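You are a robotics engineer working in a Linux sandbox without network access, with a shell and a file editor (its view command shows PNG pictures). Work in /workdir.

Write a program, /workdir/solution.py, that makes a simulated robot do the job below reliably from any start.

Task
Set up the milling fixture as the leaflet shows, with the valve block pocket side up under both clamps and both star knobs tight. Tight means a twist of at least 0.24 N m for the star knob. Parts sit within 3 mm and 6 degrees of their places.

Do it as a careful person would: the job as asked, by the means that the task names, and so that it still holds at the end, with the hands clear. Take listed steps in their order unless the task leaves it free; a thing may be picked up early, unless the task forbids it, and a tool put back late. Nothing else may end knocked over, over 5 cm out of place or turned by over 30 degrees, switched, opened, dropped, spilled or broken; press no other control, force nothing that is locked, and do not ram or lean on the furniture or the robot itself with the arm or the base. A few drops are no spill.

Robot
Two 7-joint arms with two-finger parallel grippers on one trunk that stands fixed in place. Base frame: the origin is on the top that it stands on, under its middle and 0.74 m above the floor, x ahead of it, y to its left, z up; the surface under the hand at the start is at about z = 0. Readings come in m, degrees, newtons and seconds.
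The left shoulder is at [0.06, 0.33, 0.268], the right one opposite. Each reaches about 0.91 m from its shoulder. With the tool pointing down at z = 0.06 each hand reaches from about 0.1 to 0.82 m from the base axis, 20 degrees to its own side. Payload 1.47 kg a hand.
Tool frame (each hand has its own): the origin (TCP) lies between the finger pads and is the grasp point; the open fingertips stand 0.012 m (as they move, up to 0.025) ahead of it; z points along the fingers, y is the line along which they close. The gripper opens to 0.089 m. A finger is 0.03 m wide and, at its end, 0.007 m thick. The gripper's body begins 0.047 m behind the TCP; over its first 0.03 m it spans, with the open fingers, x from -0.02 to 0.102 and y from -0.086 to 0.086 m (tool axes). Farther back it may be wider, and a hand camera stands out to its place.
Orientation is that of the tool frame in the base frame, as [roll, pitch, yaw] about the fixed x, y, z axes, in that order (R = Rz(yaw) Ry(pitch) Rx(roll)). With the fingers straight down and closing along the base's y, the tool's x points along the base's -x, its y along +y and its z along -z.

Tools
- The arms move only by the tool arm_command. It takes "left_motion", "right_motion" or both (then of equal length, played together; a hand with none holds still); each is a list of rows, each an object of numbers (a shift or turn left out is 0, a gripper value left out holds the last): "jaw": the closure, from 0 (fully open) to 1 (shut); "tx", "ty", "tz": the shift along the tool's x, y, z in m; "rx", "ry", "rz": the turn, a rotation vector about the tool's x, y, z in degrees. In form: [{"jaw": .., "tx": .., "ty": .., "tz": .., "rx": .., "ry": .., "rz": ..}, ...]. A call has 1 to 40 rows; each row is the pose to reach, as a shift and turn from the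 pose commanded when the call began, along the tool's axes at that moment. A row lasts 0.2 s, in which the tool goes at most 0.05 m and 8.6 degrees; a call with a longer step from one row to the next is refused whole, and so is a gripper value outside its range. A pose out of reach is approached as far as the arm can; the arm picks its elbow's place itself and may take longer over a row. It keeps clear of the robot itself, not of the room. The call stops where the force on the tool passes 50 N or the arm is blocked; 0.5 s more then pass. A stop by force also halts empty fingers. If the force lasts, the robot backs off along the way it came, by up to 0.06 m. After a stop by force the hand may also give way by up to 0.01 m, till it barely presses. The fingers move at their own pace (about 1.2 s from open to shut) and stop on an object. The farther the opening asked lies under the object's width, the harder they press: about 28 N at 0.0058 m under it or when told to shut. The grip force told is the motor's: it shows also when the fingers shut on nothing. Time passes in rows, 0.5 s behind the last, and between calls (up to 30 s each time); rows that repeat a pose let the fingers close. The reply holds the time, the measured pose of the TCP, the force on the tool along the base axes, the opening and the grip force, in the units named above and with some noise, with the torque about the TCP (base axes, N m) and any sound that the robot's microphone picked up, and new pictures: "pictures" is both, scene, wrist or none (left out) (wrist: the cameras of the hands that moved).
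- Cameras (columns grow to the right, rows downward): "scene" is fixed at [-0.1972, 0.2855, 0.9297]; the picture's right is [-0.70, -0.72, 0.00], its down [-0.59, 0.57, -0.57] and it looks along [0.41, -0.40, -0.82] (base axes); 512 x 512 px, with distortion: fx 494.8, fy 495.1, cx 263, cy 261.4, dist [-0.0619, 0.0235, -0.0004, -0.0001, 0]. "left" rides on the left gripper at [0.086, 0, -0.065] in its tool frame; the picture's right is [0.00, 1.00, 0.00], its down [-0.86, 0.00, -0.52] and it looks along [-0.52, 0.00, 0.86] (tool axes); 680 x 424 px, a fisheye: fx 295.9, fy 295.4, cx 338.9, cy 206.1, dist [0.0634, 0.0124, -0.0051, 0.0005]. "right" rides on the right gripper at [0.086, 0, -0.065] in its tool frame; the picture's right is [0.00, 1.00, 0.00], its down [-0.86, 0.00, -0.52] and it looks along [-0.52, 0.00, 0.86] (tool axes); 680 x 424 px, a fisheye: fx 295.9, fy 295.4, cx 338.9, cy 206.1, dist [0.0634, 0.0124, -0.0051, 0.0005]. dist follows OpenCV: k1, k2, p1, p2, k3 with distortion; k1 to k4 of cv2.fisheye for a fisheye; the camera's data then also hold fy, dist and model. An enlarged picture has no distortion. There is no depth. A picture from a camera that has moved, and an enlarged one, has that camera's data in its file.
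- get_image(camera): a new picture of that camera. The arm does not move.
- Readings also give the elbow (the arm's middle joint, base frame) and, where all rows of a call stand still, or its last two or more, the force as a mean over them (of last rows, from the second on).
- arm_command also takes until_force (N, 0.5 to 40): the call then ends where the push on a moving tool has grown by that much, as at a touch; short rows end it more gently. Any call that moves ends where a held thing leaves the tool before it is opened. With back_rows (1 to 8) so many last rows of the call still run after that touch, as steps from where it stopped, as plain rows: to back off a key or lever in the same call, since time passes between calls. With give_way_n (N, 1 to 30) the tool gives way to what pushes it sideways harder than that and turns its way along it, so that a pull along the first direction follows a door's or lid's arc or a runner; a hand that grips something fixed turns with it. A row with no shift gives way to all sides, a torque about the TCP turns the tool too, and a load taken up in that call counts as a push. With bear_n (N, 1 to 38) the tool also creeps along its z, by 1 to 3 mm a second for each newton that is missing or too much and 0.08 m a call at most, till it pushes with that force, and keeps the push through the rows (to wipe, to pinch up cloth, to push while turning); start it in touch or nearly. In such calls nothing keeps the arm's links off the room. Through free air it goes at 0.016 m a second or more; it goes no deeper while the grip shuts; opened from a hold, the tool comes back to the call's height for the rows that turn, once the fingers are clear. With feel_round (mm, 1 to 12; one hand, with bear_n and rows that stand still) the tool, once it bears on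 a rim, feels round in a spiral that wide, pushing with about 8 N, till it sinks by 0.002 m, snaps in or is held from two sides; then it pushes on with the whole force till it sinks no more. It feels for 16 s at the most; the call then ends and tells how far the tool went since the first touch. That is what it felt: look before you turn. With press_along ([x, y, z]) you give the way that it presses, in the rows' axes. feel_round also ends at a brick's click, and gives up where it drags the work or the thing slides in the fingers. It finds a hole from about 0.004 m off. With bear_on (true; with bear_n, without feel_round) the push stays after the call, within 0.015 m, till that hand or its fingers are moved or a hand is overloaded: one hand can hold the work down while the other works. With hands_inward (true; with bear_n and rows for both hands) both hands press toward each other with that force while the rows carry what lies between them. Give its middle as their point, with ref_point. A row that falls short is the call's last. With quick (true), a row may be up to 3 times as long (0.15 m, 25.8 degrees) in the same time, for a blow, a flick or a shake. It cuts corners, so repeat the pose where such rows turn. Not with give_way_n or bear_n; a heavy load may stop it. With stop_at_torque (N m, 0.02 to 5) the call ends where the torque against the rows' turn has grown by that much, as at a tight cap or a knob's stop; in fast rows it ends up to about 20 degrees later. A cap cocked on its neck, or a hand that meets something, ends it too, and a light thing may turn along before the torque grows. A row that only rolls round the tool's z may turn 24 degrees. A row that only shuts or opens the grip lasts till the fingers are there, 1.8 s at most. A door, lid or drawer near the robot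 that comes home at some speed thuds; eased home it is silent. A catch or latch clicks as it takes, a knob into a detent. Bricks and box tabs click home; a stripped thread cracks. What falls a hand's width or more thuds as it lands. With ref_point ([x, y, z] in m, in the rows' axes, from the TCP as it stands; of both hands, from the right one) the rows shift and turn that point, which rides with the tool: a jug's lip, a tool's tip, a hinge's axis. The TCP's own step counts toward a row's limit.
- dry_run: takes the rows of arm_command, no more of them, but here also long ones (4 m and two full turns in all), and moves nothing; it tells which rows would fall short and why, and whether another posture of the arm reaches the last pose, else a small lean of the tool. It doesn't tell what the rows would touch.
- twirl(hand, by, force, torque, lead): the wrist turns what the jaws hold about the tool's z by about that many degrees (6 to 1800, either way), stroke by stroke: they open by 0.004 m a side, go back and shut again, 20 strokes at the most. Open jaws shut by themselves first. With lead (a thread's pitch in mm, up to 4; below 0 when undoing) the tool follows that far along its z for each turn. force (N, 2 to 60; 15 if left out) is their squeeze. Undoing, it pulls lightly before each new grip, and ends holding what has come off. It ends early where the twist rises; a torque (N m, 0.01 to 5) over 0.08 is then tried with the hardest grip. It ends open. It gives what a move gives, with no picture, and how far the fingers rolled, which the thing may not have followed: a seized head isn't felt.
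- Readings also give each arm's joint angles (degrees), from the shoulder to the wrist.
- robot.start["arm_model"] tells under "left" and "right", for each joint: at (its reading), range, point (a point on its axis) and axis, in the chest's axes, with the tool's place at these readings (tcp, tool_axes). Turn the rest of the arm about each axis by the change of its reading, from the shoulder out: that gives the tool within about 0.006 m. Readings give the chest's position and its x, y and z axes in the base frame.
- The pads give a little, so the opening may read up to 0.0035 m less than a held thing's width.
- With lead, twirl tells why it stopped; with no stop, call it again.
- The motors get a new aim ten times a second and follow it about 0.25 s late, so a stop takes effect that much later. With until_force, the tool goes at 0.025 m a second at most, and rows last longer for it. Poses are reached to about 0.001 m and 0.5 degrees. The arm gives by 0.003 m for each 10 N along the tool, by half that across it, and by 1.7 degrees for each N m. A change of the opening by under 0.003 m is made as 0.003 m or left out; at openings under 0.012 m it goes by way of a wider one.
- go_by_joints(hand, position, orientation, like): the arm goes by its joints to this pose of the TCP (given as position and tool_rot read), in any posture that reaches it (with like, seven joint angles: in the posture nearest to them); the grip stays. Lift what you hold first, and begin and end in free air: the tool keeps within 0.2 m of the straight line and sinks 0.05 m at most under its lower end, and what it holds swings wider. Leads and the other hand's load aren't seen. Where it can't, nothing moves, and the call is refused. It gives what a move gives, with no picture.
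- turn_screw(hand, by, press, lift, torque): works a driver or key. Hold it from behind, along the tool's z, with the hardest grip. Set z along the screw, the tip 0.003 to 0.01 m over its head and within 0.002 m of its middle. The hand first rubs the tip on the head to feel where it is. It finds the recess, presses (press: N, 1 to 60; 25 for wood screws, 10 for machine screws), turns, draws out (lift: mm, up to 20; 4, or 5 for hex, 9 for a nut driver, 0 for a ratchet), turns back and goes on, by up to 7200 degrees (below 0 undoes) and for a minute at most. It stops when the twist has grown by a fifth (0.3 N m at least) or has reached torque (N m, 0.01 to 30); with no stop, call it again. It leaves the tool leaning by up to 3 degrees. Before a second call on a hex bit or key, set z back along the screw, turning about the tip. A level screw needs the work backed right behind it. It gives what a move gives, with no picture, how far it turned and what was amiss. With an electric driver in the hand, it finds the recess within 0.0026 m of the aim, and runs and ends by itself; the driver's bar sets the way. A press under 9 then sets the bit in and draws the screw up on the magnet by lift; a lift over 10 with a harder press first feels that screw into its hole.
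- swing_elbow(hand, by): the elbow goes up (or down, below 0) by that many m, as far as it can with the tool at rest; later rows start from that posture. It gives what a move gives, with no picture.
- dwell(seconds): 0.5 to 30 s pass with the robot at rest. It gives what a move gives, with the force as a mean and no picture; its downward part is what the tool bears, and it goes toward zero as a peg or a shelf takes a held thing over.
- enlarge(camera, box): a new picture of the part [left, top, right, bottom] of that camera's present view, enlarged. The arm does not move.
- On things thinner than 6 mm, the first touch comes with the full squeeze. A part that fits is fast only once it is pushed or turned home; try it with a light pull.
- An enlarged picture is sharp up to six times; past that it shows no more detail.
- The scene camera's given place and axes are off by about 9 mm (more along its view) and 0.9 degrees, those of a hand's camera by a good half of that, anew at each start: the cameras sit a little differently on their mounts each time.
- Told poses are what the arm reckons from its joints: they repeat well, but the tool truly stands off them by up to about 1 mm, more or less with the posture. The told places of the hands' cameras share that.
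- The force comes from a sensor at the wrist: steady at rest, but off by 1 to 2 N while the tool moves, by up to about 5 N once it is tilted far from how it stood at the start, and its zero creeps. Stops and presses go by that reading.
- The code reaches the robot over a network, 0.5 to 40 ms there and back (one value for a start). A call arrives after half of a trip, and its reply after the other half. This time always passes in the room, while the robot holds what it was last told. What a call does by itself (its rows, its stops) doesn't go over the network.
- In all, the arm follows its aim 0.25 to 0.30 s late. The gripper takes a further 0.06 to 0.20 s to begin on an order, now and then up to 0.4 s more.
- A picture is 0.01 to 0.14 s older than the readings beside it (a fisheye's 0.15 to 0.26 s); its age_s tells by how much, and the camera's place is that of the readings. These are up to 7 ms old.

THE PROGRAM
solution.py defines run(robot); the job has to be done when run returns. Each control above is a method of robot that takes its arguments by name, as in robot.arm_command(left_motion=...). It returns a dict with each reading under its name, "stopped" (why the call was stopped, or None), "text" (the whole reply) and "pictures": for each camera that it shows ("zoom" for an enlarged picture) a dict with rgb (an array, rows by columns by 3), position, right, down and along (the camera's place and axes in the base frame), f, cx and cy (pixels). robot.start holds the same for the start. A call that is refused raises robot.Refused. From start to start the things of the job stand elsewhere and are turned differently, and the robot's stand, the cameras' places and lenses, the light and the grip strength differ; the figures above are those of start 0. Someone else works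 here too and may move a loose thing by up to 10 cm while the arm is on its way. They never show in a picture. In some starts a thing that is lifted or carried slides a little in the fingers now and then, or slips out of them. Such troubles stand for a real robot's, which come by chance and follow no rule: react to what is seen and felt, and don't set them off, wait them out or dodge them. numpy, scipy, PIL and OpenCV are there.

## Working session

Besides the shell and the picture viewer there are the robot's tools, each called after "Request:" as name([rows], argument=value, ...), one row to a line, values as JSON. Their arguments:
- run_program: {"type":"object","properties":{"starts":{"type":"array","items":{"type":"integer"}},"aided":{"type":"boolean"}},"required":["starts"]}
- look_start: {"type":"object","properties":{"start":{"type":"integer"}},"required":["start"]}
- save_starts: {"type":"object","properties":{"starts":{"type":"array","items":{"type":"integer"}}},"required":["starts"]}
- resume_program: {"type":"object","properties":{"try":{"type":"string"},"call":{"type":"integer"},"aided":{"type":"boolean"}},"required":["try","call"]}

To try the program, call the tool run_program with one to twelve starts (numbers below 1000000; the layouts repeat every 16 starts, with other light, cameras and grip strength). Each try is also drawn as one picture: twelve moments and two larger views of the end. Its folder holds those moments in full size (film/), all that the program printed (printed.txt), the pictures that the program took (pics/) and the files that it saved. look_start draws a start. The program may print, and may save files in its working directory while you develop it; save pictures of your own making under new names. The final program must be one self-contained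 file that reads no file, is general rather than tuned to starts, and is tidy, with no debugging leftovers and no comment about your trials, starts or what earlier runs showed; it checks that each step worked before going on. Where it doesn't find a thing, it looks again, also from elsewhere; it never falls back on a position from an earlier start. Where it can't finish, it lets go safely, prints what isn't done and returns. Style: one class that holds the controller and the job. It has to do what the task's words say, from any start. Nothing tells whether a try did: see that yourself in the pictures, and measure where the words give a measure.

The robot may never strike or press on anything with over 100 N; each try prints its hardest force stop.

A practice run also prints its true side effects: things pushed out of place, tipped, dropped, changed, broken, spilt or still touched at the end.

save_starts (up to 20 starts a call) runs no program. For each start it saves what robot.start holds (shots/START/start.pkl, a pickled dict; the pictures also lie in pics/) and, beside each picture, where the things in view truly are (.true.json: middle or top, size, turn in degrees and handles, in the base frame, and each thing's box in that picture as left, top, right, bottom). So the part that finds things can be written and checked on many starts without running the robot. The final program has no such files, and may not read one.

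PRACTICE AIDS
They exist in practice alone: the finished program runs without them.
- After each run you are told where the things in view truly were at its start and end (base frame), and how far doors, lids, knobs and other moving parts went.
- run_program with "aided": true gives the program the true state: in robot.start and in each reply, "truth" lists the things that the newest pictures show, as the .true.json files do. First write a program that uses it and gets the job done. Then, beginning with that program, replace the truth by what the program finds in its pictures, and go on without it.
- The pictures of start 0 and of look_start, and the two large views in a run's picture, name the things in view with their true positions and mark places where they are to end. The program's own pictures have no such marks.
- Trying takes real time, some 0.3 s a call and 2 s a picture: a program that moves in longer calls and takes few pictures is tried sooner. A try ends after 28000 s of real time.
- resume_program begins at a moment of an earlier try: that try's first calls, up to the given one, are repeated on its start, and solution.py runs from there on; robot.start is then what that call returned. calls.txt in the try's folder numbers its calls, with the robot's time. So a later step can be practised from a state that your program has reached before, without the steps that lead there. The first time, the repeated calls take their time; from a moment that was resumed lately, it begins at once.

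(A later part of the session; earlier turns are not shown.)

```bash
cd /workdir && grep -n -v -E "guess|\[snap|\[view|blob|tile" runs/032_start76/log.txt | sed -n '/ post <.* None$/,$p' | grep -v -E "found |AHEAD" | sed -n '/^[0-9]*:[0-9.]* post/,$p' | head -64 | cut -c1-230
```

```text
418:500.3 post <[ 296.  -307.7   10. ] yaw 9.0 z [ 0.998 -0.056  0.   ]> None
419:500.3 post <[ 378.  -530.3   10. ] yaw -27.2 z [ 0.827 -0.563  0.   ]> (right, direct, 5.861, <[ 415.8 -556.1   31.1] yaw -34.3 lean -35.0>, 0.032, <[-25.4   0.   43.5] yaw 0.0 lean 55.0>)
421:  hover <[ 378.9 -531.    10.4] yaw 145.7 lean -90.0> [ 0.9002 -0.6728  0.3886] {score=0.7144 share=1 length=204.1}
423:    feel_to [ 0.0156  0.034  -0.5476] None (0.5, -0.6, -1)
424:  grip 0.0194 0.02 28.2 (0.5, -0.6, -0.9)
425:    feel_to [ 0.2 -0.2 -0.4] None (0.6, -0.7, -2.2)
426:  place {tool=<[262.9 -21.4  62.1] yaw -40.1 lean 55.0> cost=2.523 index=23 opening=0.0314 target=<[279.5 -35.4  16.8] yaw -40.1 z [ 0. -0.  1.]>}
427:    SOUND 554 go_by_joints heard: thud
428:    STOP J 554 stopped (right hand): the held thing left the tool; the commanded pose is now the measured one <[ 428.2 -241.6  143.1] yaw -46.6 lean 14.0>
429:  SLIPPED 557.6 [ 0.4205 -0.261   0.1225]
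435:inspect [ 0.3941 -0.2768  0.025 ]
455:564 post <[ 366.5 -263.3   10.1] yaw 153.7 lean -90.0> (right, direct, 7.296, <[ 400.8 -280.3   30.2] yaw -26.3 lean -20.0>, 0.032, <[-29.1   0.   32.1] yaw 0.0 lean 70.0>)
457:  hover <[ 366.7 -263.8   10.1] yaw -27.0 z [ 0.897 -0.441  0.   ]> [ 0.2738 -0.3928  0.091 ] {score=0.6599 share=1 length=220.8}
459:    feel_to [ 0.3766  0.2775 -0.3374] None (0.5, -0.8, -1.1)
460:  grip 0.0202 0.02 27.6 (0.6, -0.4, -0.9)
461:    feel_to [-0.1 -0.2  0.5] None (0.2, -0.8, -2.4)
462:  place {tool=<[263.8 -22.2  54.9] yaw -40.1 lean 70.0> cost=3.786 index=23 opening=0.0322 target=<[279.5 -35.4  16.8] yaw -40.1 z [ 0. -0.  1.]>}
463:    STOP 590.9 stopped in row 5 (right hand): the held thing left the tool; the commanded pose is now the measured one <[ 400.5 -281.3  137.9] yaw -26.4 lean -19.9>
464:  SLIPPED 594.5 [ 0.3918 -0.2765  0.1172]
471:inspect [ 0.396 -0.256  0.025]
490:600.5 post <[ 368.8 -241.7   10.1] yaw 154.2 lean -90.0> (right, RELAY, 6.355, <[ 391.9 -252.8   31.7] yaw -25.8 lean -25.0>, 0.032, <[-14.1   0.   30.4] yaw 0.0 lean 65.0>)
492:  hover <[ 368.9 -242.1   10.2] yaw 154.4 lean -90.0> [ 0.094  -0.3436  0.1135] {score=0.6691 share=1 length=221.4}
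494:    feel_to [-0.4728  0.1875 -0.2647] None (0.7, -1, -1.3)
495:  grip 0.0194 0.02 27.4 (0.1, -1.2, -0.9)
496:    feel_to [-0.1  0.   0.2] None (0.2, -1, -2.4)
497:  place {tool=<[499.5 156.   26. ] yaw -20.0 lean 65.0> cost=2.672 index=107 opening=0.0314 target=<[520.  148.6   0. ] yaw -20.0 z [0. 0. 1.]>}
498:    STOP 625.6 stopped in row 5 (right hand): the held thing left the tool; the commanded pose is now the measured one <[ 392.2 -252.9  145.7] yaw -25.7 lean -24.8>
499:  SLIPPED 629.7 [ 0.3942 -0.2536  0.1239]
505:inspect [ 0.3794 -0.214   0.025 ]
527:636.1 post <[ 401.8 -192.1   10. ] yaw -122.3 z [-0.653 -0.757  0.   ]> (left, RELAY, 7.639, <[ 385.  -211.5   31.6] yaw -130.8 lean -25.0>, 0.0288, <[-14.1   0.   30.4] yaw 0.0 lean 65.0>)
529:  hover <[ 403.2 -190.2   10.1] yaw 49.6 lean -90.0> [1.5645 1.7763 0.0762] {score=0.4997 share=0.8982 length=198}
536:inspect [ 0.3811 -0.2139  0.025 ]
555:675.9 post <[ 405.1 -193.6   10. ] yaw -156.6 z [-0.714 -0.701  0.   ]> (left, RELAY, 9.966, <[ 384.  -214.3   30.5] yaw -135.5 lean -25.0>, 0.02802, <[-18.1   0.   31.1] yaw 0.0 lean 65.0>)
557:  hover <[ 403.4 -189.9   10. ] yaw -131.5 z [-0.647 -0.762  0.   ]> [0.1458 1.9993 0.0085] {score=0.4706 share=0.8128 length=178.9}
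559:    feel_to [ 0.0482 -0.4945 -0.242 ] None (-0.3, -0.3, -0.2)
560:  grip 0.0202 0.02 27.9 (-0.1, 0.1, -0.1)
561:    feel_to [0.  0.3 0.3] None (-0.1, -0.2, -1.5)
562:  place {tool=<[509.5 130.4  29.3] yaw 60.0 lean 65.0> cost=3.222 index=111 opening=0.0322 target=<[520.  148.6   0. ] yaw 60.0 z [0. 0. 1.]>}
564:  in hand [-0.3412  0.5377 -0.3758  0.037   0.0136  0.0853] 0.3809 0.3809
567:  in hand again [ 0.7994  0.9685 -2.6229 -0.119  -0.113  -0.2499] 0.6658 0.6497
569:    feel_to [ 0.2083 -0.1338  4.3656] stopped in row 15 (left hand): the force on the tool changed (-0.4, 0.3, -0.5)
570:721.5 post <[ 296.  -307.7   10. ] yaw 9.0 z [ 0.998 -0.056  0.   ]> None
571:721.5 post <[520.  148.6   0. ] yaw 60.0 z [0. 0. 1.]> (left, direct, 1.241, <[520.  148.6  42.7] yaw -20.0 lean 0.0>, 0.032, <[ 0.   0.  42.7] yaw 0.0 lean 0.0>)
573:  hover <[519.1 148.9   0.2] yaw 60.0 z [-0. -0.  1.]> [-0.9197  0.3517  0.2138] {score=0.8349 share=1 length=225}
575:    feel_to [ 0.6197 -0.5193  0.8953] None (0.1, -0.2, 0.2)
576:  grip 0.0194 0.02 27.9 (-0.3, -0.2, 0.9)
577:    feel_to [0.  0.2 0. ] None (0.1, -0.1, -0.9)
578:  place {tool=<[279.5 -35.5  59.4] yaw -90.1 lean -0.0> cost=0.4355 index=18 opening=0.0314 target=<[279.5 -35.4  16.8] yaw -90.1 z [ 0. -0.  1.]>}
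579:    SOUND 772.3 go_by_joints heard: thud
580:    STOP J 772.3 stopped (left hand): the held thing left the tool; the commanded pose is now the measured one <[304.5 -28.4 122.7] yaw -83.5 lean -0.3>
581:  SLIPPED 775.9 [ 0.308  -0.0265  0.1081]
587:inspect [ 0.3301 -0.042   0.025 ]
600:inspect [ 0.3653 -0.023   0.025 ]
610:inspect [ 0.319  -0.1172  0.025 ]
615:inspect [ 0.3196 -0.159   0.025 ]
617:inspect [ 0.2812 -0.1694  0.025 ]
635:inspect [ 0.5743 -0.0289  0.025 ]
656:inspect [0.05  0.031 0.025]
660:inspect [ 0.2805 -0.1352  0.025 ]
663:inspect [0.05  0.031 0.025]
665:inspect [ 0.365  -0.0067  0.025 ]
676:inspect [ 0.3217 -0.0296  0.025 ]
692:inspect [ 0.319  -0.1172  0.025 ]
709:inspect [ 0.2805 -0.1352  0.025 ]
```

```bash
cd /workdir && grep -n -v -E "\[snap" runs/032_start46/log.txt | sed -n '/^373:/,$p' | sed -n '1,60p' | cut -c1-180 | grep -v "\[view"; tail -3 runs/032_start46/log.txt | cut -c1-200
```

```text
373:510.3 button <[ 520.  -328.7    0. ] yaw 100.0 z [0. 0. 1.]> (right, direct, 2.471, <[ 520.  -328.7   39.8] yaw -0.0 lean 0.0>, 0.028, <[ 0.   0.  39.8] yaw 0.0 lean 0.0>)
375:  hover <[ 520.4 -327.7    0.1] yaw 100.0 z [ 0. -0.  1.]> [0.4099 1.0361 0.0982] {score=0.8375 share=1 length=130.1}
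377:    feel_to [ 0.0901 -0.7864  0.4109] None (-0.4, 0.5, 0.1)
378:  grip 0.016 0.016 28.1 (-0.3, 0.4, 0.1)
379:    feel_to [-0.4 -0.2 -0.3] None (-0.2, 0.4, -0.3)
380:  place {tool=<[279.6  97.2  57. ] yaw 90.1 lean 0.0> cost=0.5436 index=0 opening=0.028 target=<[279.6  97.2  17. ] yaw 90.1 z [-0. -0.  1.]>}
381:    SOUND 529.6 go_by_joints heard: thud
382:    STOP J 529.6 stopped (right hand): the held thing left the tool; the commanded pose is now the measured one <[452.7 -69.5 136. ] yaw 47.6 lean -0.3>
383:  SLIPPED 533.7 [ 0.4557 -0.0746  0.1084]
384:tile [ 0.46   -0.0887  0.    ] 1 {'button'}
386:tile [ 0.36   -0.0687  0.    ] 0.3808 {'button'}
388:tile [ 0.16   -0.1487  0.    ] 0.2532 {'button'}
390:  blob [0.0422 0.0371 0.025 ] 13 False False None
391:tile [ 0.5    -0.3087  0.    ] 0.2157 {'button'}
393:tile [0.32   0.1913 0.    ] 0.1779 {'button'}
395:inspect [0.0422 0.0371 0.025 ]
397:  blob [ 0.0326 -0.0951  0.025 ] 365 False False None
398:inspect [ 0.0326 -0.0951  0.025 ]
399:    NO ROUTE right <[ 73.4  89.3 186.9] yaw 59.9 lean -10.3> <[  58.  -109.3  194.4] yaw -30.0 lean 0.0>
400:    FREE right <[ 73.4  89.3 186.9] yaw 59.9 lean -10.3> <[167.3 -27.7 306.9] yaw 59.9 lean 0.0>
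402:  blob [0.0459 0.0331 0.025 ] 16 False False None
403:tile [0.36   0.5313 0.    ] 0.1492 {'button'}
405:  blob [0.515  0.4243 0.025 ] 42 False False None
406:  blob [0.3117 0.2841 0.025 ] 24 False False None
407:inspect [0.515  0.4243 0.025 ]
409:      guess thin pin [-1. -0. -0.] [0.5092 0.4158 0.004 ] {score=0.2798 share=1 length=93.82} 0.9535 0.7224
410:      guess thick pin [-1. -0. -0.] [0.5258 0.4155 0.006 ] {score=0.2596 share=1 length=114.8} 1 0.7036
411:  blob [0.5106 0.4253 0.025 ] 91 True True None
412:inspect [0.3117 0.2841 0.025 ]
414:tile [0.14   0.5513 0.    ] 0.1201 {'button'}
416:tile [0.16   0.1513 0.    ] 0.0987 {'button'}
418:  blob [ 0.0389 -0.0517  0.025 ] 266 False False None
419:inspect [ 0.0389 -0.0517  0.025 ]
421:  blob [0.0139 0.0643 0.025 ] 124 True False None
422:inspect [0.0139 0.0643 0.025 ]
424:tile [ 0.26   -0.3487  0.    ] 0.08515 {'button'}
426:  blob [ 0.236  -0.2522  0.025 ] 22 True False None
427:tile [ 0.16   -0.4487  0.    ] 0.0655 {'button'}
429:  blob [ 0.1138 -0.2849  0.025 ] 239 True False None
430:inspect [ 0.1138 -0.2849  0.025 ]
432:tile [0.54   0.6713 0.    ] 0.05905 {'button'}
inspect [0.063  0.0744 0.025 ]
      [view 118 ] 374 MB
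  blob [ 0.0563 -0.0294  0.025 ] 658 False False None
```

```bash
cd /workdir && sed -n '581,612p' runs/032_start76/log.txt | cut -c1-170;  grep -n -v -E "guess|\[snap|\[view|tile" runs/032_start76/log.txt | awk -F: '$1>709' | grep -v -E "None$|inspect" | cut -c1-250 | head -24
```

```text
  SLIPPED 775.9 [ 0.308  -0.0265  0.1081]
tile [ 0.3    -0.0114  0.    ] 1 {'post'}
      [view 78 ] 386 MB
  blob [ 0.3653 -0.023   0.025 ] 322 True False None
  blob [ 0.3301 -0.042   0.025 ] 41 True False None
  blob [ 0.2812 -0.1694  0.025 ] 40 True False None
inspect [ 0.3301 -0.042   0.025 ]
      [view 79 ] 386 MB
  blob [ 0.3654 -0.0058  0.025 ] 177 True False None
  blob [ 0.319  -0.1172  0.025 ] 50 False False None
      guess washer [-1. -0. -0.] [ 0.3361 -0.0481  0.042 ] {score=0.3673 share=1 length=79.7} 0.8173 0.7209
      guess washer [-1. -0. -0.] [ 0.3358 -0.0332  0.042 ] {score=0.2678 share=0.9918 length=145.6} 1 0.7688
      guess washer [ 0. -0.  1.] [ 0.3422 -0.0322  0.033 ] {score=0.2875 share=1 length=199.6} 0 0.2744
      guess post [-1.    0.    0.04] [ 0.3528 -0.0302  0.0422] {score=0.3399 share=1 length=177.7} 0.4101 0.5062
      guess post [-0.94 -0.05  0.32] [ 0.3268 -0.02    0.0439] {score=0.2168 share=0.7143 length=140.1} 0.4935 0.2887
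      guess post [-0.29  0.08 -0.96] [ 0.345  -0.0452  0.0544] {score=0.1909 share=1 length=220.9} 1 0.5167
      guess post [-0.79 -0.07 -0.6 ] [ 0.3495 -0.0341  0.0453] {score=0.3325 share=1 length=210} 0.6554 0.5549
  blob [ 0.3217 -0.0296  0.025 ] 32 True True None
  blob [ 0.3618 -0.0166  0.025 ] 20 True False None
inspect [ 0.3653 -0.023   0.025 ]
      [view 80 ] 386 MB
      guess washer [-1. -0. -0.] [ 0.3602 -0.0069  0.012 ] {score=0.3324 share=0.914 length=131.9} 0.8008 0.5898
      guess washer [-1.  0.  0.] [ 0.3567 -0.0037  0.012 ] {score=0.2899 share=0.845 length=125.4} 0.9691 0.5901
      guess thick pin [0. 0. 1.] [ 0.3695 -0.0176  0.023 ] {score=0.2549 share=1 length=106.6} 0.6804 0.4949
      guess post [-1.    0.08  0.  ] [ 0.3533 -0.0314  0.0434] {score=0.4073 share=1 length=173.8} 0.804 0.7319
      guess post [-1.    0.01  0.01] [ 0.3558 -0.0335  0.0439] {score=0.2585 share=1 length=176.7} 0.9543 0.6375
      guess post [-1.    0.02 -0.03] [ 0.3533 -0.0308  0.044 ] {score=0.4108 share=1 length=176.1} 0.9982 0.8336
  blob [ 0.365  -0.0067  0.025 ] 140 True True None
  blob [ 0.32   -0.0305  0.025 ] 74 True False None
inspect [ 0.319  -0.1172  0.025 ]
      [view 81 ] 386 MB
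  blob [ 0.3603 -0.0034  0.025 ] 237 True False None
713:  blob [ 0.2745 -0.1438  0.025 ] 23 True True (post, -0.91, [ 0.2949 -0.1621  0.0904], 0.5708, 1.129, True)
714:929.9 post <[ 303.2 -169.8  116. ] yaw -47.2 lean -23.7> (right, RELAY, 3.793, <[ 281.4 -149.7  100.8] yaw 137.1 lean -36.2>, 0.032, <[-32.8   0.    5.3] yaw 180.0 z [0.866 0.    0.5  ]>)
716:  hover <[ 308.5 -164.5  115.7] yaw -47.5 lean -24.3> [ 5.2745  5.6052 -0.166 ] {score=0.1744 share=0.9424 length=163.3}
761:  blob [ 0.3201 -0.0471  0.025 ] 41 True True (thin pin, 0, [ 0.3451 -0.0347  0.034 ], 0.5511, 1.031, False)
834:  seating [ 0.1964  0.1558 10.3598] {score=0.1461 share=1 length=222.6}
836:  seating [-0.0411 -0.194  11.3046] {score=0.1205 share=1 length=222.5}
885:  blob [ 0.3195 -0.0467  0.025 ] 45 True True (thin pin, 0, [ 0.345  -0.0345  0.034 ], 0.5563, 1.022, False)
908:    NO ROUTE right <[ 87.1  73.7 187.7] yaw 75.3 lean -9.9> <[  63.3 -105.3  195. ] yaw -30.0 lean 0.0>
909:    FREE right <[ 87.1  73.7 187.7] yaw 75.3 lean -9.9> <[180.7 -43.5 247.7] yaw 75.3 lean 0.0>
936:    NOT THERE left <[  78.4 -100.8  411. ] yaw -92.5 lean -8.8> <[ 302.4 -161.5  194. ] yaw -120.0 lean 0.0> (70.6, 1.5, 17.2, 83.6, -0.1, 103.8, -4.9) 
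937:    NOT THERE left <[  78.7 -100.7  410.8] yaw -92.5 lean -8.9> <[ 302.4 -161.5  194. ] yaw -120.0 lean 0.0> (70.6, 1.5, 17.2, 83.6, -0.2, 103.9, -4.9) 
938:    NOT THERE left <[  78.7 -100.7  410.8] yaw -92.5 lean -8.9> <[ 302.4 -161.5  194. ] yaw -120.0 lean 0.0> (70.6, 1.5, 17.2, 83.6, -0.2, 103.9, -4.9) 
939:    NOT THERE left <[  78.7 -100.7  410.8] yaw -92.5 lean -8.9> <[ 309.4 -164.7  194. ] yaw -105.0 lean 0.0> (70.6, 1.5, 17.2, 83.6, -0.2, 103.9, -4.9) 
940:    NOT THERE left <[  78.7 -100.7  410.8] yaw -92.5 lean -8.9> <[ 309.4 -164.7  194. ] yaw -105.0 lean 0.0> (70.6, 1.5, 17.2, 83.6, -0.2, 103.9, -4.9) 
941:    NOT THERE left <[  78.7 -100.7  410.8] yaw -92.5 lean -8.9> <[ 309.4 -164.7  194. ] yaw -105.0 lean 0.0> (70.6, 1.5, 17.2, 83.6, -0.2, 103.9, -4.9) 
942:    NOT THERE left <[  78.7 -100.7  410.8] yaw -92.5 lean -8.9> <[ 296.4 -156.6  194. ] yaw -135.0 lean 0.0> (70.6, 1.5, 17.2, 83.6, -0.2, 103.9, -4.9) 
943:    NOT THERE left <[  78.7 -100.7  410.8] yaw -92.5 lean -8.9> <[ 296.4 -156.6  194. ] yaw -135.0 lean 0.0> (70.6, 1.5, 17.2, 83.6, -0.2, 103.9, -4.9) 
944:    NOT THERE left <[  78.7 -100.7  410.8] yaw -92.5 lean -8.9> <[ 296.4 -156.6  194. ] yaw -135.0 lean 0.0> (70.6, 1.5, 17.2, 83.6, -0.2, 103.9, -4.9) 
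945:    NOT THERE left <[  78.7 -100.7  410.8] yaw -92.5 lean -8.9> <[ 291.8 -150.4  194. ] yaw -150.0 lean 0.0> (70.6, 1.5, 17.2, 83.6, -0.2, 103.9, -4.9) 
946:    NOT THERE left <[  78.7 -100.7  410.8] yaw -92.5 lean -8.9> <[ 291.8 -150.4  194. ] yaw -150.0 lean 0.0> (70.6, 1.5, 17.2, 83.6, -0.2, 103.9, -4.9) 
947:    NOT THERE left <[  78.7 -100.7  410.8] yaw -92.5 lean -8.9> <[ 291.8 -150.4  194. ] yaw -150.0 lean 0.0> (70.6, 1.5, 17.2, 83.6, -0.2, 103.9, -4.9) 
949:    NOT THERE left <[  78.7 -100.7  410.8] yaw -92.5 lean -8.9> <[324.6 -70.5 194. ] yaw -90.0 lean 0.0> (70.6, 1.5, 17.2, 83.6, -0.2, 103.9, -4.9) 
950:    NOT THERE left <[  78.7 -100.7  410.8] yaw -92.5 lean -8.9> <[324.6 -70.5 194. ] yaw -90.0 lean 0.0> (70.6, 1.5, 17.2, 83.6, -0.2, 103.9, -4.9) 
951:    NOT THERE left <[  78.7 -100.7  410.8] yaw -92.5 lean -8.9> <[324.6 -70.5 194. ] yaw -90.0 lean 0.0> (70.6, 1.5, 17.2, 83.6, -0.2, 103.9, -4.9) 
```

```bash
cd /workdir && ls && wc -l src/*.py && cat build.sh && cat src/00_head.py src/10_init.py
```

```text
L
__pycache__
build.sh
dev
ed.py
pics
runs
shots
solution.py
src
start0
tmp
   349 src/00_head.py
    62 src/10_init.py
   296 src/20_motion.py
    72 src/30_camera.py
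   216 src/35_edges.py
   118 src/40_furniture.py
   200 src/42_parts.py
   170 src/45_survey.py
   283 src/50_plan.py
   335 src/60_handle.py
   152 src/70_job.py
     4 src/99_run.py
  2257 total
#!/bin/bash
# build.sh final -> clean solution.py ; build.sh devfile -> with logging
cd /workdir
cat src/[0-8]*.py dev/dbg.py > dev/job.py
if [ "$1" = final ]; then cat src/[0-9]*.py | grep -v '#dbg' > solution.py; else cat dev/job.py "${@:-dev/main.py}" > solution.py; fi
python3 -m py_compile solution.py
"""Sets up the milling fixture as its leaflet shows.

The hand cameras are calibrated on the hole pattern of the base plate, and every thing is found by
fitting the edges of its model to the pictures.  Each part is then picked, measured in the hand, lowered
onto its seat under force control and checked.  A part that lies the wrong way up, or where no grasp
suits its seat, is first put down again on a free spot.  Lengths are in m, angles in degrees.
"""
from types import SimpleNamespace as Record

import cv2
import numpy as np
from scipy.optimize import least_squares
from scipy.spatial.transform import Rotation

MM = 0.001
HANDS = ("left", "right")
UP = np.array([0.0, 0.0, 1.0])


# ---------------------------------------------------------------------------------------------- poses

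def pose(position=(0, 0, 0), yaw=0.0, tilt=0.0):
    """A 4 x 4 pose: tilted about its y, turned about the vertical, then shifted."""
    a, b = np.radians(yaw), np.radians(tilt)
    ca, sa, cb, sb = np.cos(a), np.sin(a), np.cos(b), np.sin(b)
    return np.array([[ca * cb, -sa, ca * sb, position[0]], [sa * cb, ca, sa * sb, position[1]],
                     [-sb, 0.0, cb, position[2]], [0.0, 0.0, 0.0, 1.0]])


def twist(values):
    """The pose made of a shift (first three values) and a rotation vector in radians."""
    result = np.eye(4)
    result[:3, :3] = Rotation.from_rotvec(values[3:]).as_matrix()
    result[:3, 3] = values[:3]
    return result


def untwist(frame):
    return np.r_[frame[:3, 3], Rotation.from_matrix(frame[:3, :3]).as_rotvec()]


def inverse(frame):
    result = np.eye(4)
    result[:3, :3] = frame[:3, :3].T
    result[:3, 3] = -frame[:3, :3].T @ frame[:3, 3]
    return result


def apply(frame, points):
    return np.asarray(points) @ frame[:3, :3].T + frame[:3, 3]


def placed(frames, points):
    """The same points in each of several frames."""
    frames = np.asarray(frames)
    return points @ frames[:, :3, :3].transpose(0, 2, 1) + frames[:, None, :3, 3]


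def shifted(frame, shift):
    result = frame.copy()
    result[:3, 3] += shift
    return result


def backed(tool, way):
    """A tool pose drawn back along its fingers."""
    return shifted(tool, -way * tool[:3, 2])


def tool_pose(position, yaw, lean=0.0):
    """Fingers down with the camera on the side `yaw`; a positive lean raises the camera's side."""
    return pose(position, yaw) @ np.diag([1.0, -1.0, -1.0, 1.0]) @ pose(tilt=lean)


def yaw_and_lean(tool):
    yaw = np.degrees(np.arctan2(tool[0, 1], -tool[1, 1]))
    return yaw, np.degrees(np.arctan2(tool[2, 0], -tool[2, 2]))


def heading(vector):
    return np.degrees(np.arctan2(vector[1], vector[0]))


def wrap(angle):
    return (angle + 180.0) % 360.0 - 180.0


def norm(vectors):
    return np.linalg.norm(vectors, axis=-1)


def unit(vectors):
    return vectors / (norm(vectors)[..., None] + 1e-12)


# --------------------------------------------------------------------------------------------- shapes
# Shapes are written in mm.  A loft is a stack of rings; a solid is a rounded box, for clearance and sight.

def ring(radius, height, at=(0, 0), lobes=0.0):
    angle = np.linspace(0, 2 * np.pi, 48, endpoint=False)
    radius = radius - lobes * np.cos(6 * angle)
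    return np.c_[at[0] + radius * np.sin(angle), at[1] - radius * np.cos(angle), np.full(48, height)]


def lathe(*profile, at=(0, 0)):
    return np.array([ring(radius, height, at) for radius, height in profile])


def bore(x, y, radius, top):
    """The mouth of a hole, out to the edge of its chamfer."""
    return lathe((radius + 1, top), (radius, top), (radius - 1, top - 1), at=(x, y))


def through_bore(x, y, radius, top):
    return [bore(x, y, radius, top), (bore(x, y, radius, top) * (1, 1, -1) + (0, 0, top))[::-1]]


def prism(outline, bottom, top, chamfer):
    outline = np.array(outline, float)
    inset = outline * (1 - chamfer / np.abs(outline).max(0))
    layers = ((inset / 9, bottom), (inset, bottom), (outline, bottom + chamfer), (outline, top - chamfer),
              (inset, top), (inset / 9, top))
    return np.array([np.c_[xy, np.full(len(xy), height)] for xy, height in layers])


def rounded(half_x, half_y, radius):
    return [(sx * (half_x - radius) + radius * np.cos(a), sy * (half_y - radius) + radius * np.sin(a))
            for k, (sx, sy) in enumerate(((1, 1), (-1, 1), (-1, -1), (1, -1)))
            for a in (k + np.linspace(0, 1, 5)) * np.pi / 2]


def cylinder(radius, bottom, top, at=(0, 0)):
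    return at[0], at[1], 0, 0, radius, bottom, top


def box(half_x, half_y, bottom, top, at=(0, 0), radius=0):
    return at[0], at[1], half_x - radius, half_y - radius, radius, bottom, top


def box_points(ranges, spacing=1e3):
    """Points on the faces of a box given in mm; only its corners unless a spacing is given."""
    axes = [np.linspace(a, b, int(np.ceil(abs(b - a) / spacing)) + 1) for a, b in ranges]
    grid = np.stack(np.meshgrid(*axes, indexing="ij"), -1)
    outer = np.ones(grid.shape[:3], bool)
    outer[1:-1, 1:-1, 1:-1] = False
    return grid[outer] * MM



LINK_BALL = 0.07 * unit(box_points(((-1, 1),) * 3, 1))


def shape(lofts, solids, spacing=1.5):
    """Samples every edge of the lofts, with its direction and the normals of the two faces at it."""
    edges = []
    for rings in lofts:
        ahead = np.roll(rings, -1, 1)
        faces = unit(np.cross(ahead[:-1] - rings[1:], ahead[1:] - rings[:-1]))
        for group in ((rings[1:-1], ahead[1:-1], faces[:-1], faces[1:]),
                      (rings[:-1], rings[1:], np.roll(faces, 1, 1), faces)):
            edges.append(np.stack(group, 2).reshape(-1, 4, 3))
    edges = np.concatenate(edges or [np.zeros((0, 4, 3))])
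    edges = edges[(edges[:, 2] * edges[:, 3]).sum(1) < 0.9999]
    length = norm(edges[:, 1] - edges[:, 0])
    count = np.ceil(length / spacing).astype(int)
    index = np.repeat(np.arange(len(edges)), count)
    share = (np.arange(len(index)) - (np.cumsum(count) - count)[index] + 0.5) / count[index]
    start, end, one, other = edges[index].transpose(1, 0, 2)
    solids = np.array(solids, float) * MM
    corners = [np.concatenate([ring(r, z, (x + sx * hx, y + sy * hy))[::4] for z in (z0, z1)
                               for sx, sy in ((1, 1), (-1, 1), (-1, -1), (1, -1))])
               for x, y, hx, hy, r, z0, z1 in solids]
    corners = [np.unique(points.round(5), axis=0) for points in corners]
    hull = np.concatenate(corners)
    skin = box_points(np.c_[hull.min(0), hull.max(0)] / MM, 7)
    skin = np.r_[hull, skin[distance(solids, skin) < MM]]
    return Record(points=(start + share[:, None] * (end - start)) * MM, tangents=unit(end - start),
                  one=one, other=other, sharp=(one * other).sum(1) < 0.85, length=(length / count)[index],
                  solids=solids, corners=corners, hull=hull, skin=skin, middle=(hull.min(0) + hull.max(0)) / 2,
                  reach=norm(hull.max(0) - hull.min(0)) / 2)


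def distance(solids, points):
    """Signed distance from points (in the solids' frame) to the nearest of the solids."""
    result = np.inf
    for x, y, half_x, half_y, radius, bottom, top in solids:
        a, b = np.abs(points[..., 0] - x) - half_x, np.abs(points[..., 1] - y) - half_y
        flat = np.hypot(np.maximum(a, 0), np.maximum(b, 0)) + np.minimum(np.maximum(a, b), 0) - radius
        tall = np.maximum(bottom - points[..., 2], points[..., 2] - top)
        result = np.minimum(result, np.hypot(np.maximum(flat, 0), np.maximum(tall, 0))
                            + np.minimum(np.maximum(flat, tall), 0))
    return result


def pin_shape(radius):
    return shape([lathe((0.1, 0), (radius - 1.2, 0), (radius, 1.2), (radius, 44.8), (radius - 1.2, 46), (0.1, 46))],
                 [cylinder(radius, 0, 46)])


PLATE_TOP = 30
PLATE_HOLES = ((0, -56, 6), (54, 18, 6), (54, -18, 6), (-54, 0, 6), (-26, 12, 5.2), (24, 12, 7.3),
               (116, 0, 6), (-116, 0, 6))
PLATE_SCREWS = ((122, 58), (122, -58), (-122, 58), (-122, -58))
PLATE_MARKS = np.array([(x, y, PLATE_TOP, r) for x, y, r in PLATE_HOLES] + [(x, y, PLATE_TOP + 1, 6.3) for x, y in PLATE_SCREWS]) * MM
STUDS = ((84, 0), (-84, 0))
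STUD_TOP = 92.5
HOLDER_TOP = 20
PEG_TOP = 29
HOLDER_FLOOR = 6
HOLDER_PEGS = ((-78, 58), (-26, 58))
HOLDER_HOLES = tuple((x, y) for y in (0, -58) for x in (-78, -26, 26, 78))
SPIGOT = ((0.1, 0), (4, 0), (5, 1), (5, 13))
SPHERE = tuple((9 * np.sin(a), 46 - 9 * np.cos(a)) for a in np.linspace(0.46, 3.13, 13))

SHAPES = {
    "plate": shape([prism(rounded(140, 75, 8), 8, PLATE_TOP, 1)]
                   + [np.r_[bore(x, y, r, PLATE_TOP), [ring(r - 1, PLATE_TOP - 2, (x, y))]] for x, y, r in PLATE_HOLES]
                   + [lathe((4, PLATE_TOP), (4, STUD_TOP - 1), (3, STUD_TOP), (0.1, STUD_TOP), at=at) for at in STUDS],
                   [box(140, 75, 0, PLATE_TOP, radius=8)] + [cylinder(4, PLATE_TOP, STUD_TOP, at) for at in STUDS]
                   + [cylinder(6.5, PLATE_TOP, PLATE_TOP + 4, at) for at in PLATE_SCREWS], 4),
    "holder": shape([prism(rounded(103, 83, 6), 0, HOLDER_TOP, 1)]
                    + [bore(x, y, 5.9, HOLDER_TOP) for x, y in HOLDER_HOLES],
                    [box(103, 83, 0, HOLDER_TOP, radius=6)] + [cylinder(7.5, 0, PEG_TOP, at) for at in HOLDER_PEGS], 4),
    "leaflet": shape([prism([(0, -210), (297, -210), (297, 210), (0, 210)], -1, 0, 0.01)],
                     [box(152, 212, -50, 0, at=(146, 0)), box(8, 212, -10, 7), box(85, 212, -120, 0, at=(145, 0)),
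                      box(35, 212, -170, 0, at=(115, 0))], 6),
    "button": shape([lathe(*SPIGOT, (7.5, 13), (8, 13.5), (8, 24), (7, 25), (0.1, 25))],
                    [cylinder(5, 0, 13), cylinder(8, 13, 25)]),
    "thick pin": pin_shape(6),
    "thin pin": pin_shape(4),
    "post": shape([lathe(*SPIGOT, (9.5, 13), (10, 13.5), (10, 48.3), (9.3, 49), (4, 49), (4, 54.5), (2.5, 56),
                         (0.1, 56))], [cylinder(5, 0, 13), cylinder(10, 13, 49), cylinder(4, 49, 56)]),
    "ball": shape([lathe(*SPIGOT, (8.5, 13), (9, 13.5), (9, 25), (7, 27), (4, 27), *SPHERE)],
                  [cylinder(5, 0, 13), cylinder(9, 13, 26), cylinder(4, 26, 40), cylinder(6, 39, 55),
                   cylinder(9, 43, 49)]),
    "washer": shape([lathe((4.3, 3), (4.3, 1), (5.3, 0), (11.2, 0), (12, 0.8), (12, 5.2), (11.2, 6), (5.3, 6),
                           (4.3, 5), (4.3, 3))], [cylinder(12, 0, 6)]),
    "knob": shape([np.array([ring(0.1, 0), ring(4.5, 0), ring(8.3, 0), ring(8.8, 0.5), ring(8.8, 14.6),
                             *(ring(r, z, lobes=1.87) for r, z in ((15.2, 14.6), (17.8, 17.2), (17.8, 25.2), (16, 28.1))),
                             ring(0.1, 28.1)])],
                  [cylinder(9, 0, 14), cylinder(17.5, 14, 28)]),
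    "clamp": shape([prism([(38, -7), (38, 7), (24, 14), (-38, 14), (-38, -14), (24, -14)], 0, 12, 0.6),
                    *through_bore(-26, 0, 5.3, 12), *through_bore(6, 0, 5.3, 12)],
                   [box(32, 14, 0, 12, at=(-6, 0)), box(38, 7, 0, 12)], 2),
    "block": shape([prism(rounded(65, 28, 3), 0, 24, 0.8), bore(0, -9, 14, 24), *through_bore(24, 12, 7.3, 24),
                    *through_bore(-26, 12, 5.3, 24)], [box(65, 28, 0, 24, radius=3)], 3),
    "column": shape([], [cylinder(64, 0, 12), cylinder(56, 0, 215), cylinder(66, 205, 335)]),
    "mast": shape([], [cylinder(51, 0, 65), cylinder(44, 65, 120), box(85, 30, 100, 145, at=(-32, 0)),
                       box(45, 22, 145, 700, at=(-45, 0))]),
    # Guards are the spaces round the robot's body that it keeps its own hands out of.
    "column guard": shape([], [cylinder(65, 0, 13), cylinder(58, 0, 40), cylinder(67, 30, 110, at=(18, 0)),
                               cylinder(69, 100, 215, at=(1, 0)), cylinder(82, 190, 335)]),
    "mast guard": shape([], [cylinder(66, 0, 120), box(100, 45, 85, 160, at=(-32, 0), radius=15),
                             box(60, 37, 145, 700, at=(-45, 0), radius=15)]),
    **{f"{hand} arm guard": shape([], [box(82, 111, 190, 500, at=(0, 38 * side), radius=56),
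                                       box(330, 100, 400, 720, at=(250, 0), radius=60)])
       for hand, side in zip(HANDS, (-1, 1))},
}

# The tilts at which each part rests on a level top, the angle after which it repeats about its own axis,
# the parts that are not grey, those that are the same upside down, and those that go on the studs.
RESTS = {"button": (0, 90, 180), "thick pin": (0, 90), "thin pin": (0, 90), "post": (0, 90, 180), "ball": (0, 90),
         "washer": (0, 90), "knob": (0, 61, 90, 180), "clamp": (0,), "block": (0, 180)}
PERIODS = {"knob": 60, "clamp": 360, "block": 360}
COLOURS = {"knob": "red", "button": "yellow"}
REVERSIBLE = ("thick pin", "thin pin", "washer", "clamp")
ON_STUDS = ("clamp", "washer", "knob")


# The job: the parts in the leaflet's order.  A seat has its pose on the plate (mm, yaw), and the depth
# over which the part slides into it.
SEATS = (("button", (54, 18, 17), 0, 13), ("button", (54, -18, 17), 0, 13), ("button", (-54, 0, 17), 0, 13),
         ("thick pin", (24, 12, 16), 0, 14), ("thin pin", (-26, 12, 16), 0, 14), ("block", (0, 0, 42), 0, 20),
         ("post", (116, 0, 17), 0, 13), ("post", (-116, 0, 17), 0, 13),
         ("clamp", (90, 0, 66), 180, STUD_TOP - 66), ("clamp", (-90, 0, 66), 0, STUD_TOP - 66),
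         ("washer", (84, 0, 78), 0, STUD_TOP - 78), ("washer", (-84, 0, 78), 0, STUD_TOP - 78),
         ("knob", (84, 0, 84), 0, STUD_TOP - 84), ("knob", (-84, 0, 84), 0, STUD_TOP - 84), ("ball", (0, -56, 17), 0, 13))


def grip(width, xs, zs, frame=np.eye(4), cost=0.0):
    """A way to take a part: the fingers close along the y of a frame in it, on the given lines and heights (mm)."""
    return Record(width=width * MM, frame=frame, cost=cost, touch=np.array([(x, 0, z) for x in xs for z in zs]) * MM)


def end_grips(length):
    return [grip(length, (-2, 0, 2), range(-2, 3), pose((0, 0, length * MM / 2), tilt=tilt) @ pose(tilt=-90) @ pose(yaw=90), 2.5)
            for tilt in (0, 180)]


def face_grips(thickness, xs, zs):
    return [grip(thickness, xs, zs, pose((0, 0, thickness * MM / 2)) @ twist([0, 0, 0, roll, 0, 0]), 0.5)
            for roll in (np.pi / 2, -np.pi / 2)]


GRIPS = {
    "button": [grip(16, [0], range(14, 25)), grip(10, [0], range(1, 13), cost=0.8)] + end_grips(25),
    "thick pin": [grip(12, [0], range(2, 45))] + end_grips(46),
    "thin pin": [grip(8, [0], range(2, 45))] + end_grips(46),
    "post": [grip(20, [0], range(14, 49))] + end_grips(56),
    "ball": [grip(18, [0], [*range(14, 26), 45, 46, 47])] + end_grips(55),
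    "washer": [grip(24, [0], range(1, 6))],
    "knob": [grip(34.7, (-9, 9), range(17, 26)), grip(39.3, [0], range(17, 26), pose(yaw=30), 1.5)],
    "clamp": [grip(28, range(-37, 24, 4), range(1, 12), pose(yaw=0)), grip(28, range(-23, 38, 4), range(1, 12), pose(yaw=180))]
             + [grip(76, (-6, 0, 6), range(1, 12), pose(yaw=yaw), 2.0) for yaw in (90, -90)]
             + face_grips(12, range(-24, 25, 4), range(-13, 14, 2)),
    "block": [grip(56, range(-60, 61, 5), range(1, 24, 2), pose(yaw=yaw)) for yaw in (0, 180)]
             + face_grips(24, range(-60, 61, 5), range(-26, 27, 4)),
}


def resting(kind, place, yaw, tilt, spin=0):
    """The pose of a part that is spun about its own axis and tilted, and rests with its middle over a place."""
    frame = pose(yaw=yaw, tilt=tilt) @ pose(yaw=spin + 30 * (kind == "knob" and tilt % 180 > 0))
    model = SHAPES[kind]
    return shifted(frame, np.asarray(place) - np.r_[apply(frame, model.middle)[:2], apply(frame, model.hull)[:, 2].min()])


def middle(thing):
    return apply(thing.pose, thing.shape.middle)


def overlap(one, other):
    """How deep two things reach into each other."""
    return -min(distance(b.shape.solids, apply(inverse(b.pose) @ a.pose, np.r_[a.shape.skin, a.shape.points[::7], [a.shape.middle]])).min()
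                for a, b in ((one, other), (other, one)))


# The gripper: fingertip travel, and the boxes (x, y and z ranges in the tool frame, mm) that make up the hand.
FULL_GAP = 0.089
PAD_HALF_WIDTH = 0.015
PAD_LENGTH = 0.040
HAND_BOXES = (((-26, 32), (-50, 50), (-80, -46)), ((-38, 38), (-50, 50), (-170, -80)),
              ((-60, -30), (-18, 18), (-122, -78)), ((70, 108), (-18, 18), (-100, -64)),
              ((30, 75), (-10, 10), (-128, -84)), ((-46, 46), (-46, 46), (-300, -170)))


def fingertip(gap):
    """How far the fingertips stand ahead of the TCP at an opening."""
    return np.sqrt(0.055 ** 2 - (gap / 2 - 0.009) ** 2) - 0.0297


def finger_boxes(gap):
    tip, inner = fingertip(gap) / MM, gap / 2 / MM
    boxes = (((-15, 15), (inner, inner + 7), (tip - 9, tip)), ((-15, 15), (inner, inner + 12.5), (tip - 40, tip - 9)),
             ((-15, 15), (inner, inner + 17), (tip - 55, tip - 40)),
             ((-9, 9), (inner + 10, inner + 34), (tip - 75, tip - 50)),
             ((-9, 9), (inner + 20, min(inner + 51, 86)), (tip - 90, tip - 60)))
    return [(x, (side * y[0], side * y[1]), z) for x, y, z in boxes for side in (1, -1)]

# Joint angles that are comfortable, and those beyond which no pose is planned.
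EASY_JOINTS = np.array([[-100.0, -55, -1, 50, -70, 35, -125], [100, 60, 1, 155, 70, 130, 125]])
SAFE_JOINTS = np.array([[-160.0, -105, -2, 30, -125, 8, -168], [160, 100, 2, 183, 125, 170, 168]])
BENCH_HALF_WIDTH = 0.67
WALL_BEHIND_PLATE = 0.42
FINGER_HEIGHTS = np.array([0.3, 1.2, 4, 8, 14, 22, 32]) * MM
TRAVEL_ROOM = 0.025
CARRY_HEIGHT = 0.072
SWING_HEIGHT = 0.17
SEAT_TOLERANCE = 2.3 * MM
KNOB_TORQUE = 0.4
KNOB_PITCH = 1.25
HOVER = 0.018
PULL_OUT = 0.028
PARK_AZIMUTH = 120
RAY_STEPS = np.array([2, 4, 6.5, 9, 12, 16, 20, 25, 30, 36, 43, 51, 60, 70]) * MM
EDGE_TRUST = 0.2
LENS_FIELD = np.radians(61)
LEAFLET_SLOPE = 62
# Views of the plate for calibration: where along it to aim, from how far, and at what slant.
CALIBRATION_VIEWS = ((0, 0.40, 0), (0.08, 0.30, 25), (-0.08, 0.30, 25), (-0.07, 0.26, 5), (0.07, 0.26, 5),
                     (0, 0.36, 25), (0, 0.32, 10), (0, 0.44, 15))

Unfinished = RuntimeError
Slipped = InterruptedError


class FixtureJob:
    """The controller of the two arms, and the job that they do."""

    def __init__(self, robot):
        self.robot = robot
        self.state = start = robot.start
        self.arms = start["arm_model"]
        self.chest = pose(start["chest position"])
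        self.chest[:3, :3] = np.array(start["chest axes"]).T
        self.bases = {hand: apply(self.chest, self.arms[hand]["point"][0]) * (1, 1, 0) for hand in HANDS}
        self.lenses = {hand: start["pictures"][hand] for hand in HANDS}
        self.mounts = {hand: inverse(self.tool(hand)) @ self.told_camera(self.lenses[hand]) for hand in HANDS}
        self.mount_errors = {hand: np.eye(4) for hand in HANDS}
        self.calibrated = set()
        self.hand_clouds = {}
        self.parked = set()
        self.held = None
        self.wary = self.hunting = False
        self.wall = 0.70
        self.body = [self.thing("mast", np.eye(4))] + [self.thing("column", pose(base)) for base in self.bases.values()]
        self.guards = [self.thing(thing.kind + " guard", thing.pose) for thing in self.body]
        self.parked_arms = {hand: self.thing(f"{hand} arm guard", pose(base, PARK_AZIMUTH * np.sign(base[1])))
                            for hand, base in self.bases.items()}
        self.plate = self.holder = self.leaflet = None
        self.plates = {}
        self.bench_colours = {}
        self.parts = []
        self.doubts = []
        self.failures = []
        self.phantoms = []

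    @staticmethod
    def thing(kind, frame):
        return Record(kind=kind, shape=SHAPES[kind], pose=frame, seated=False, stowed=False, leaning=False, merit=0.0)
```

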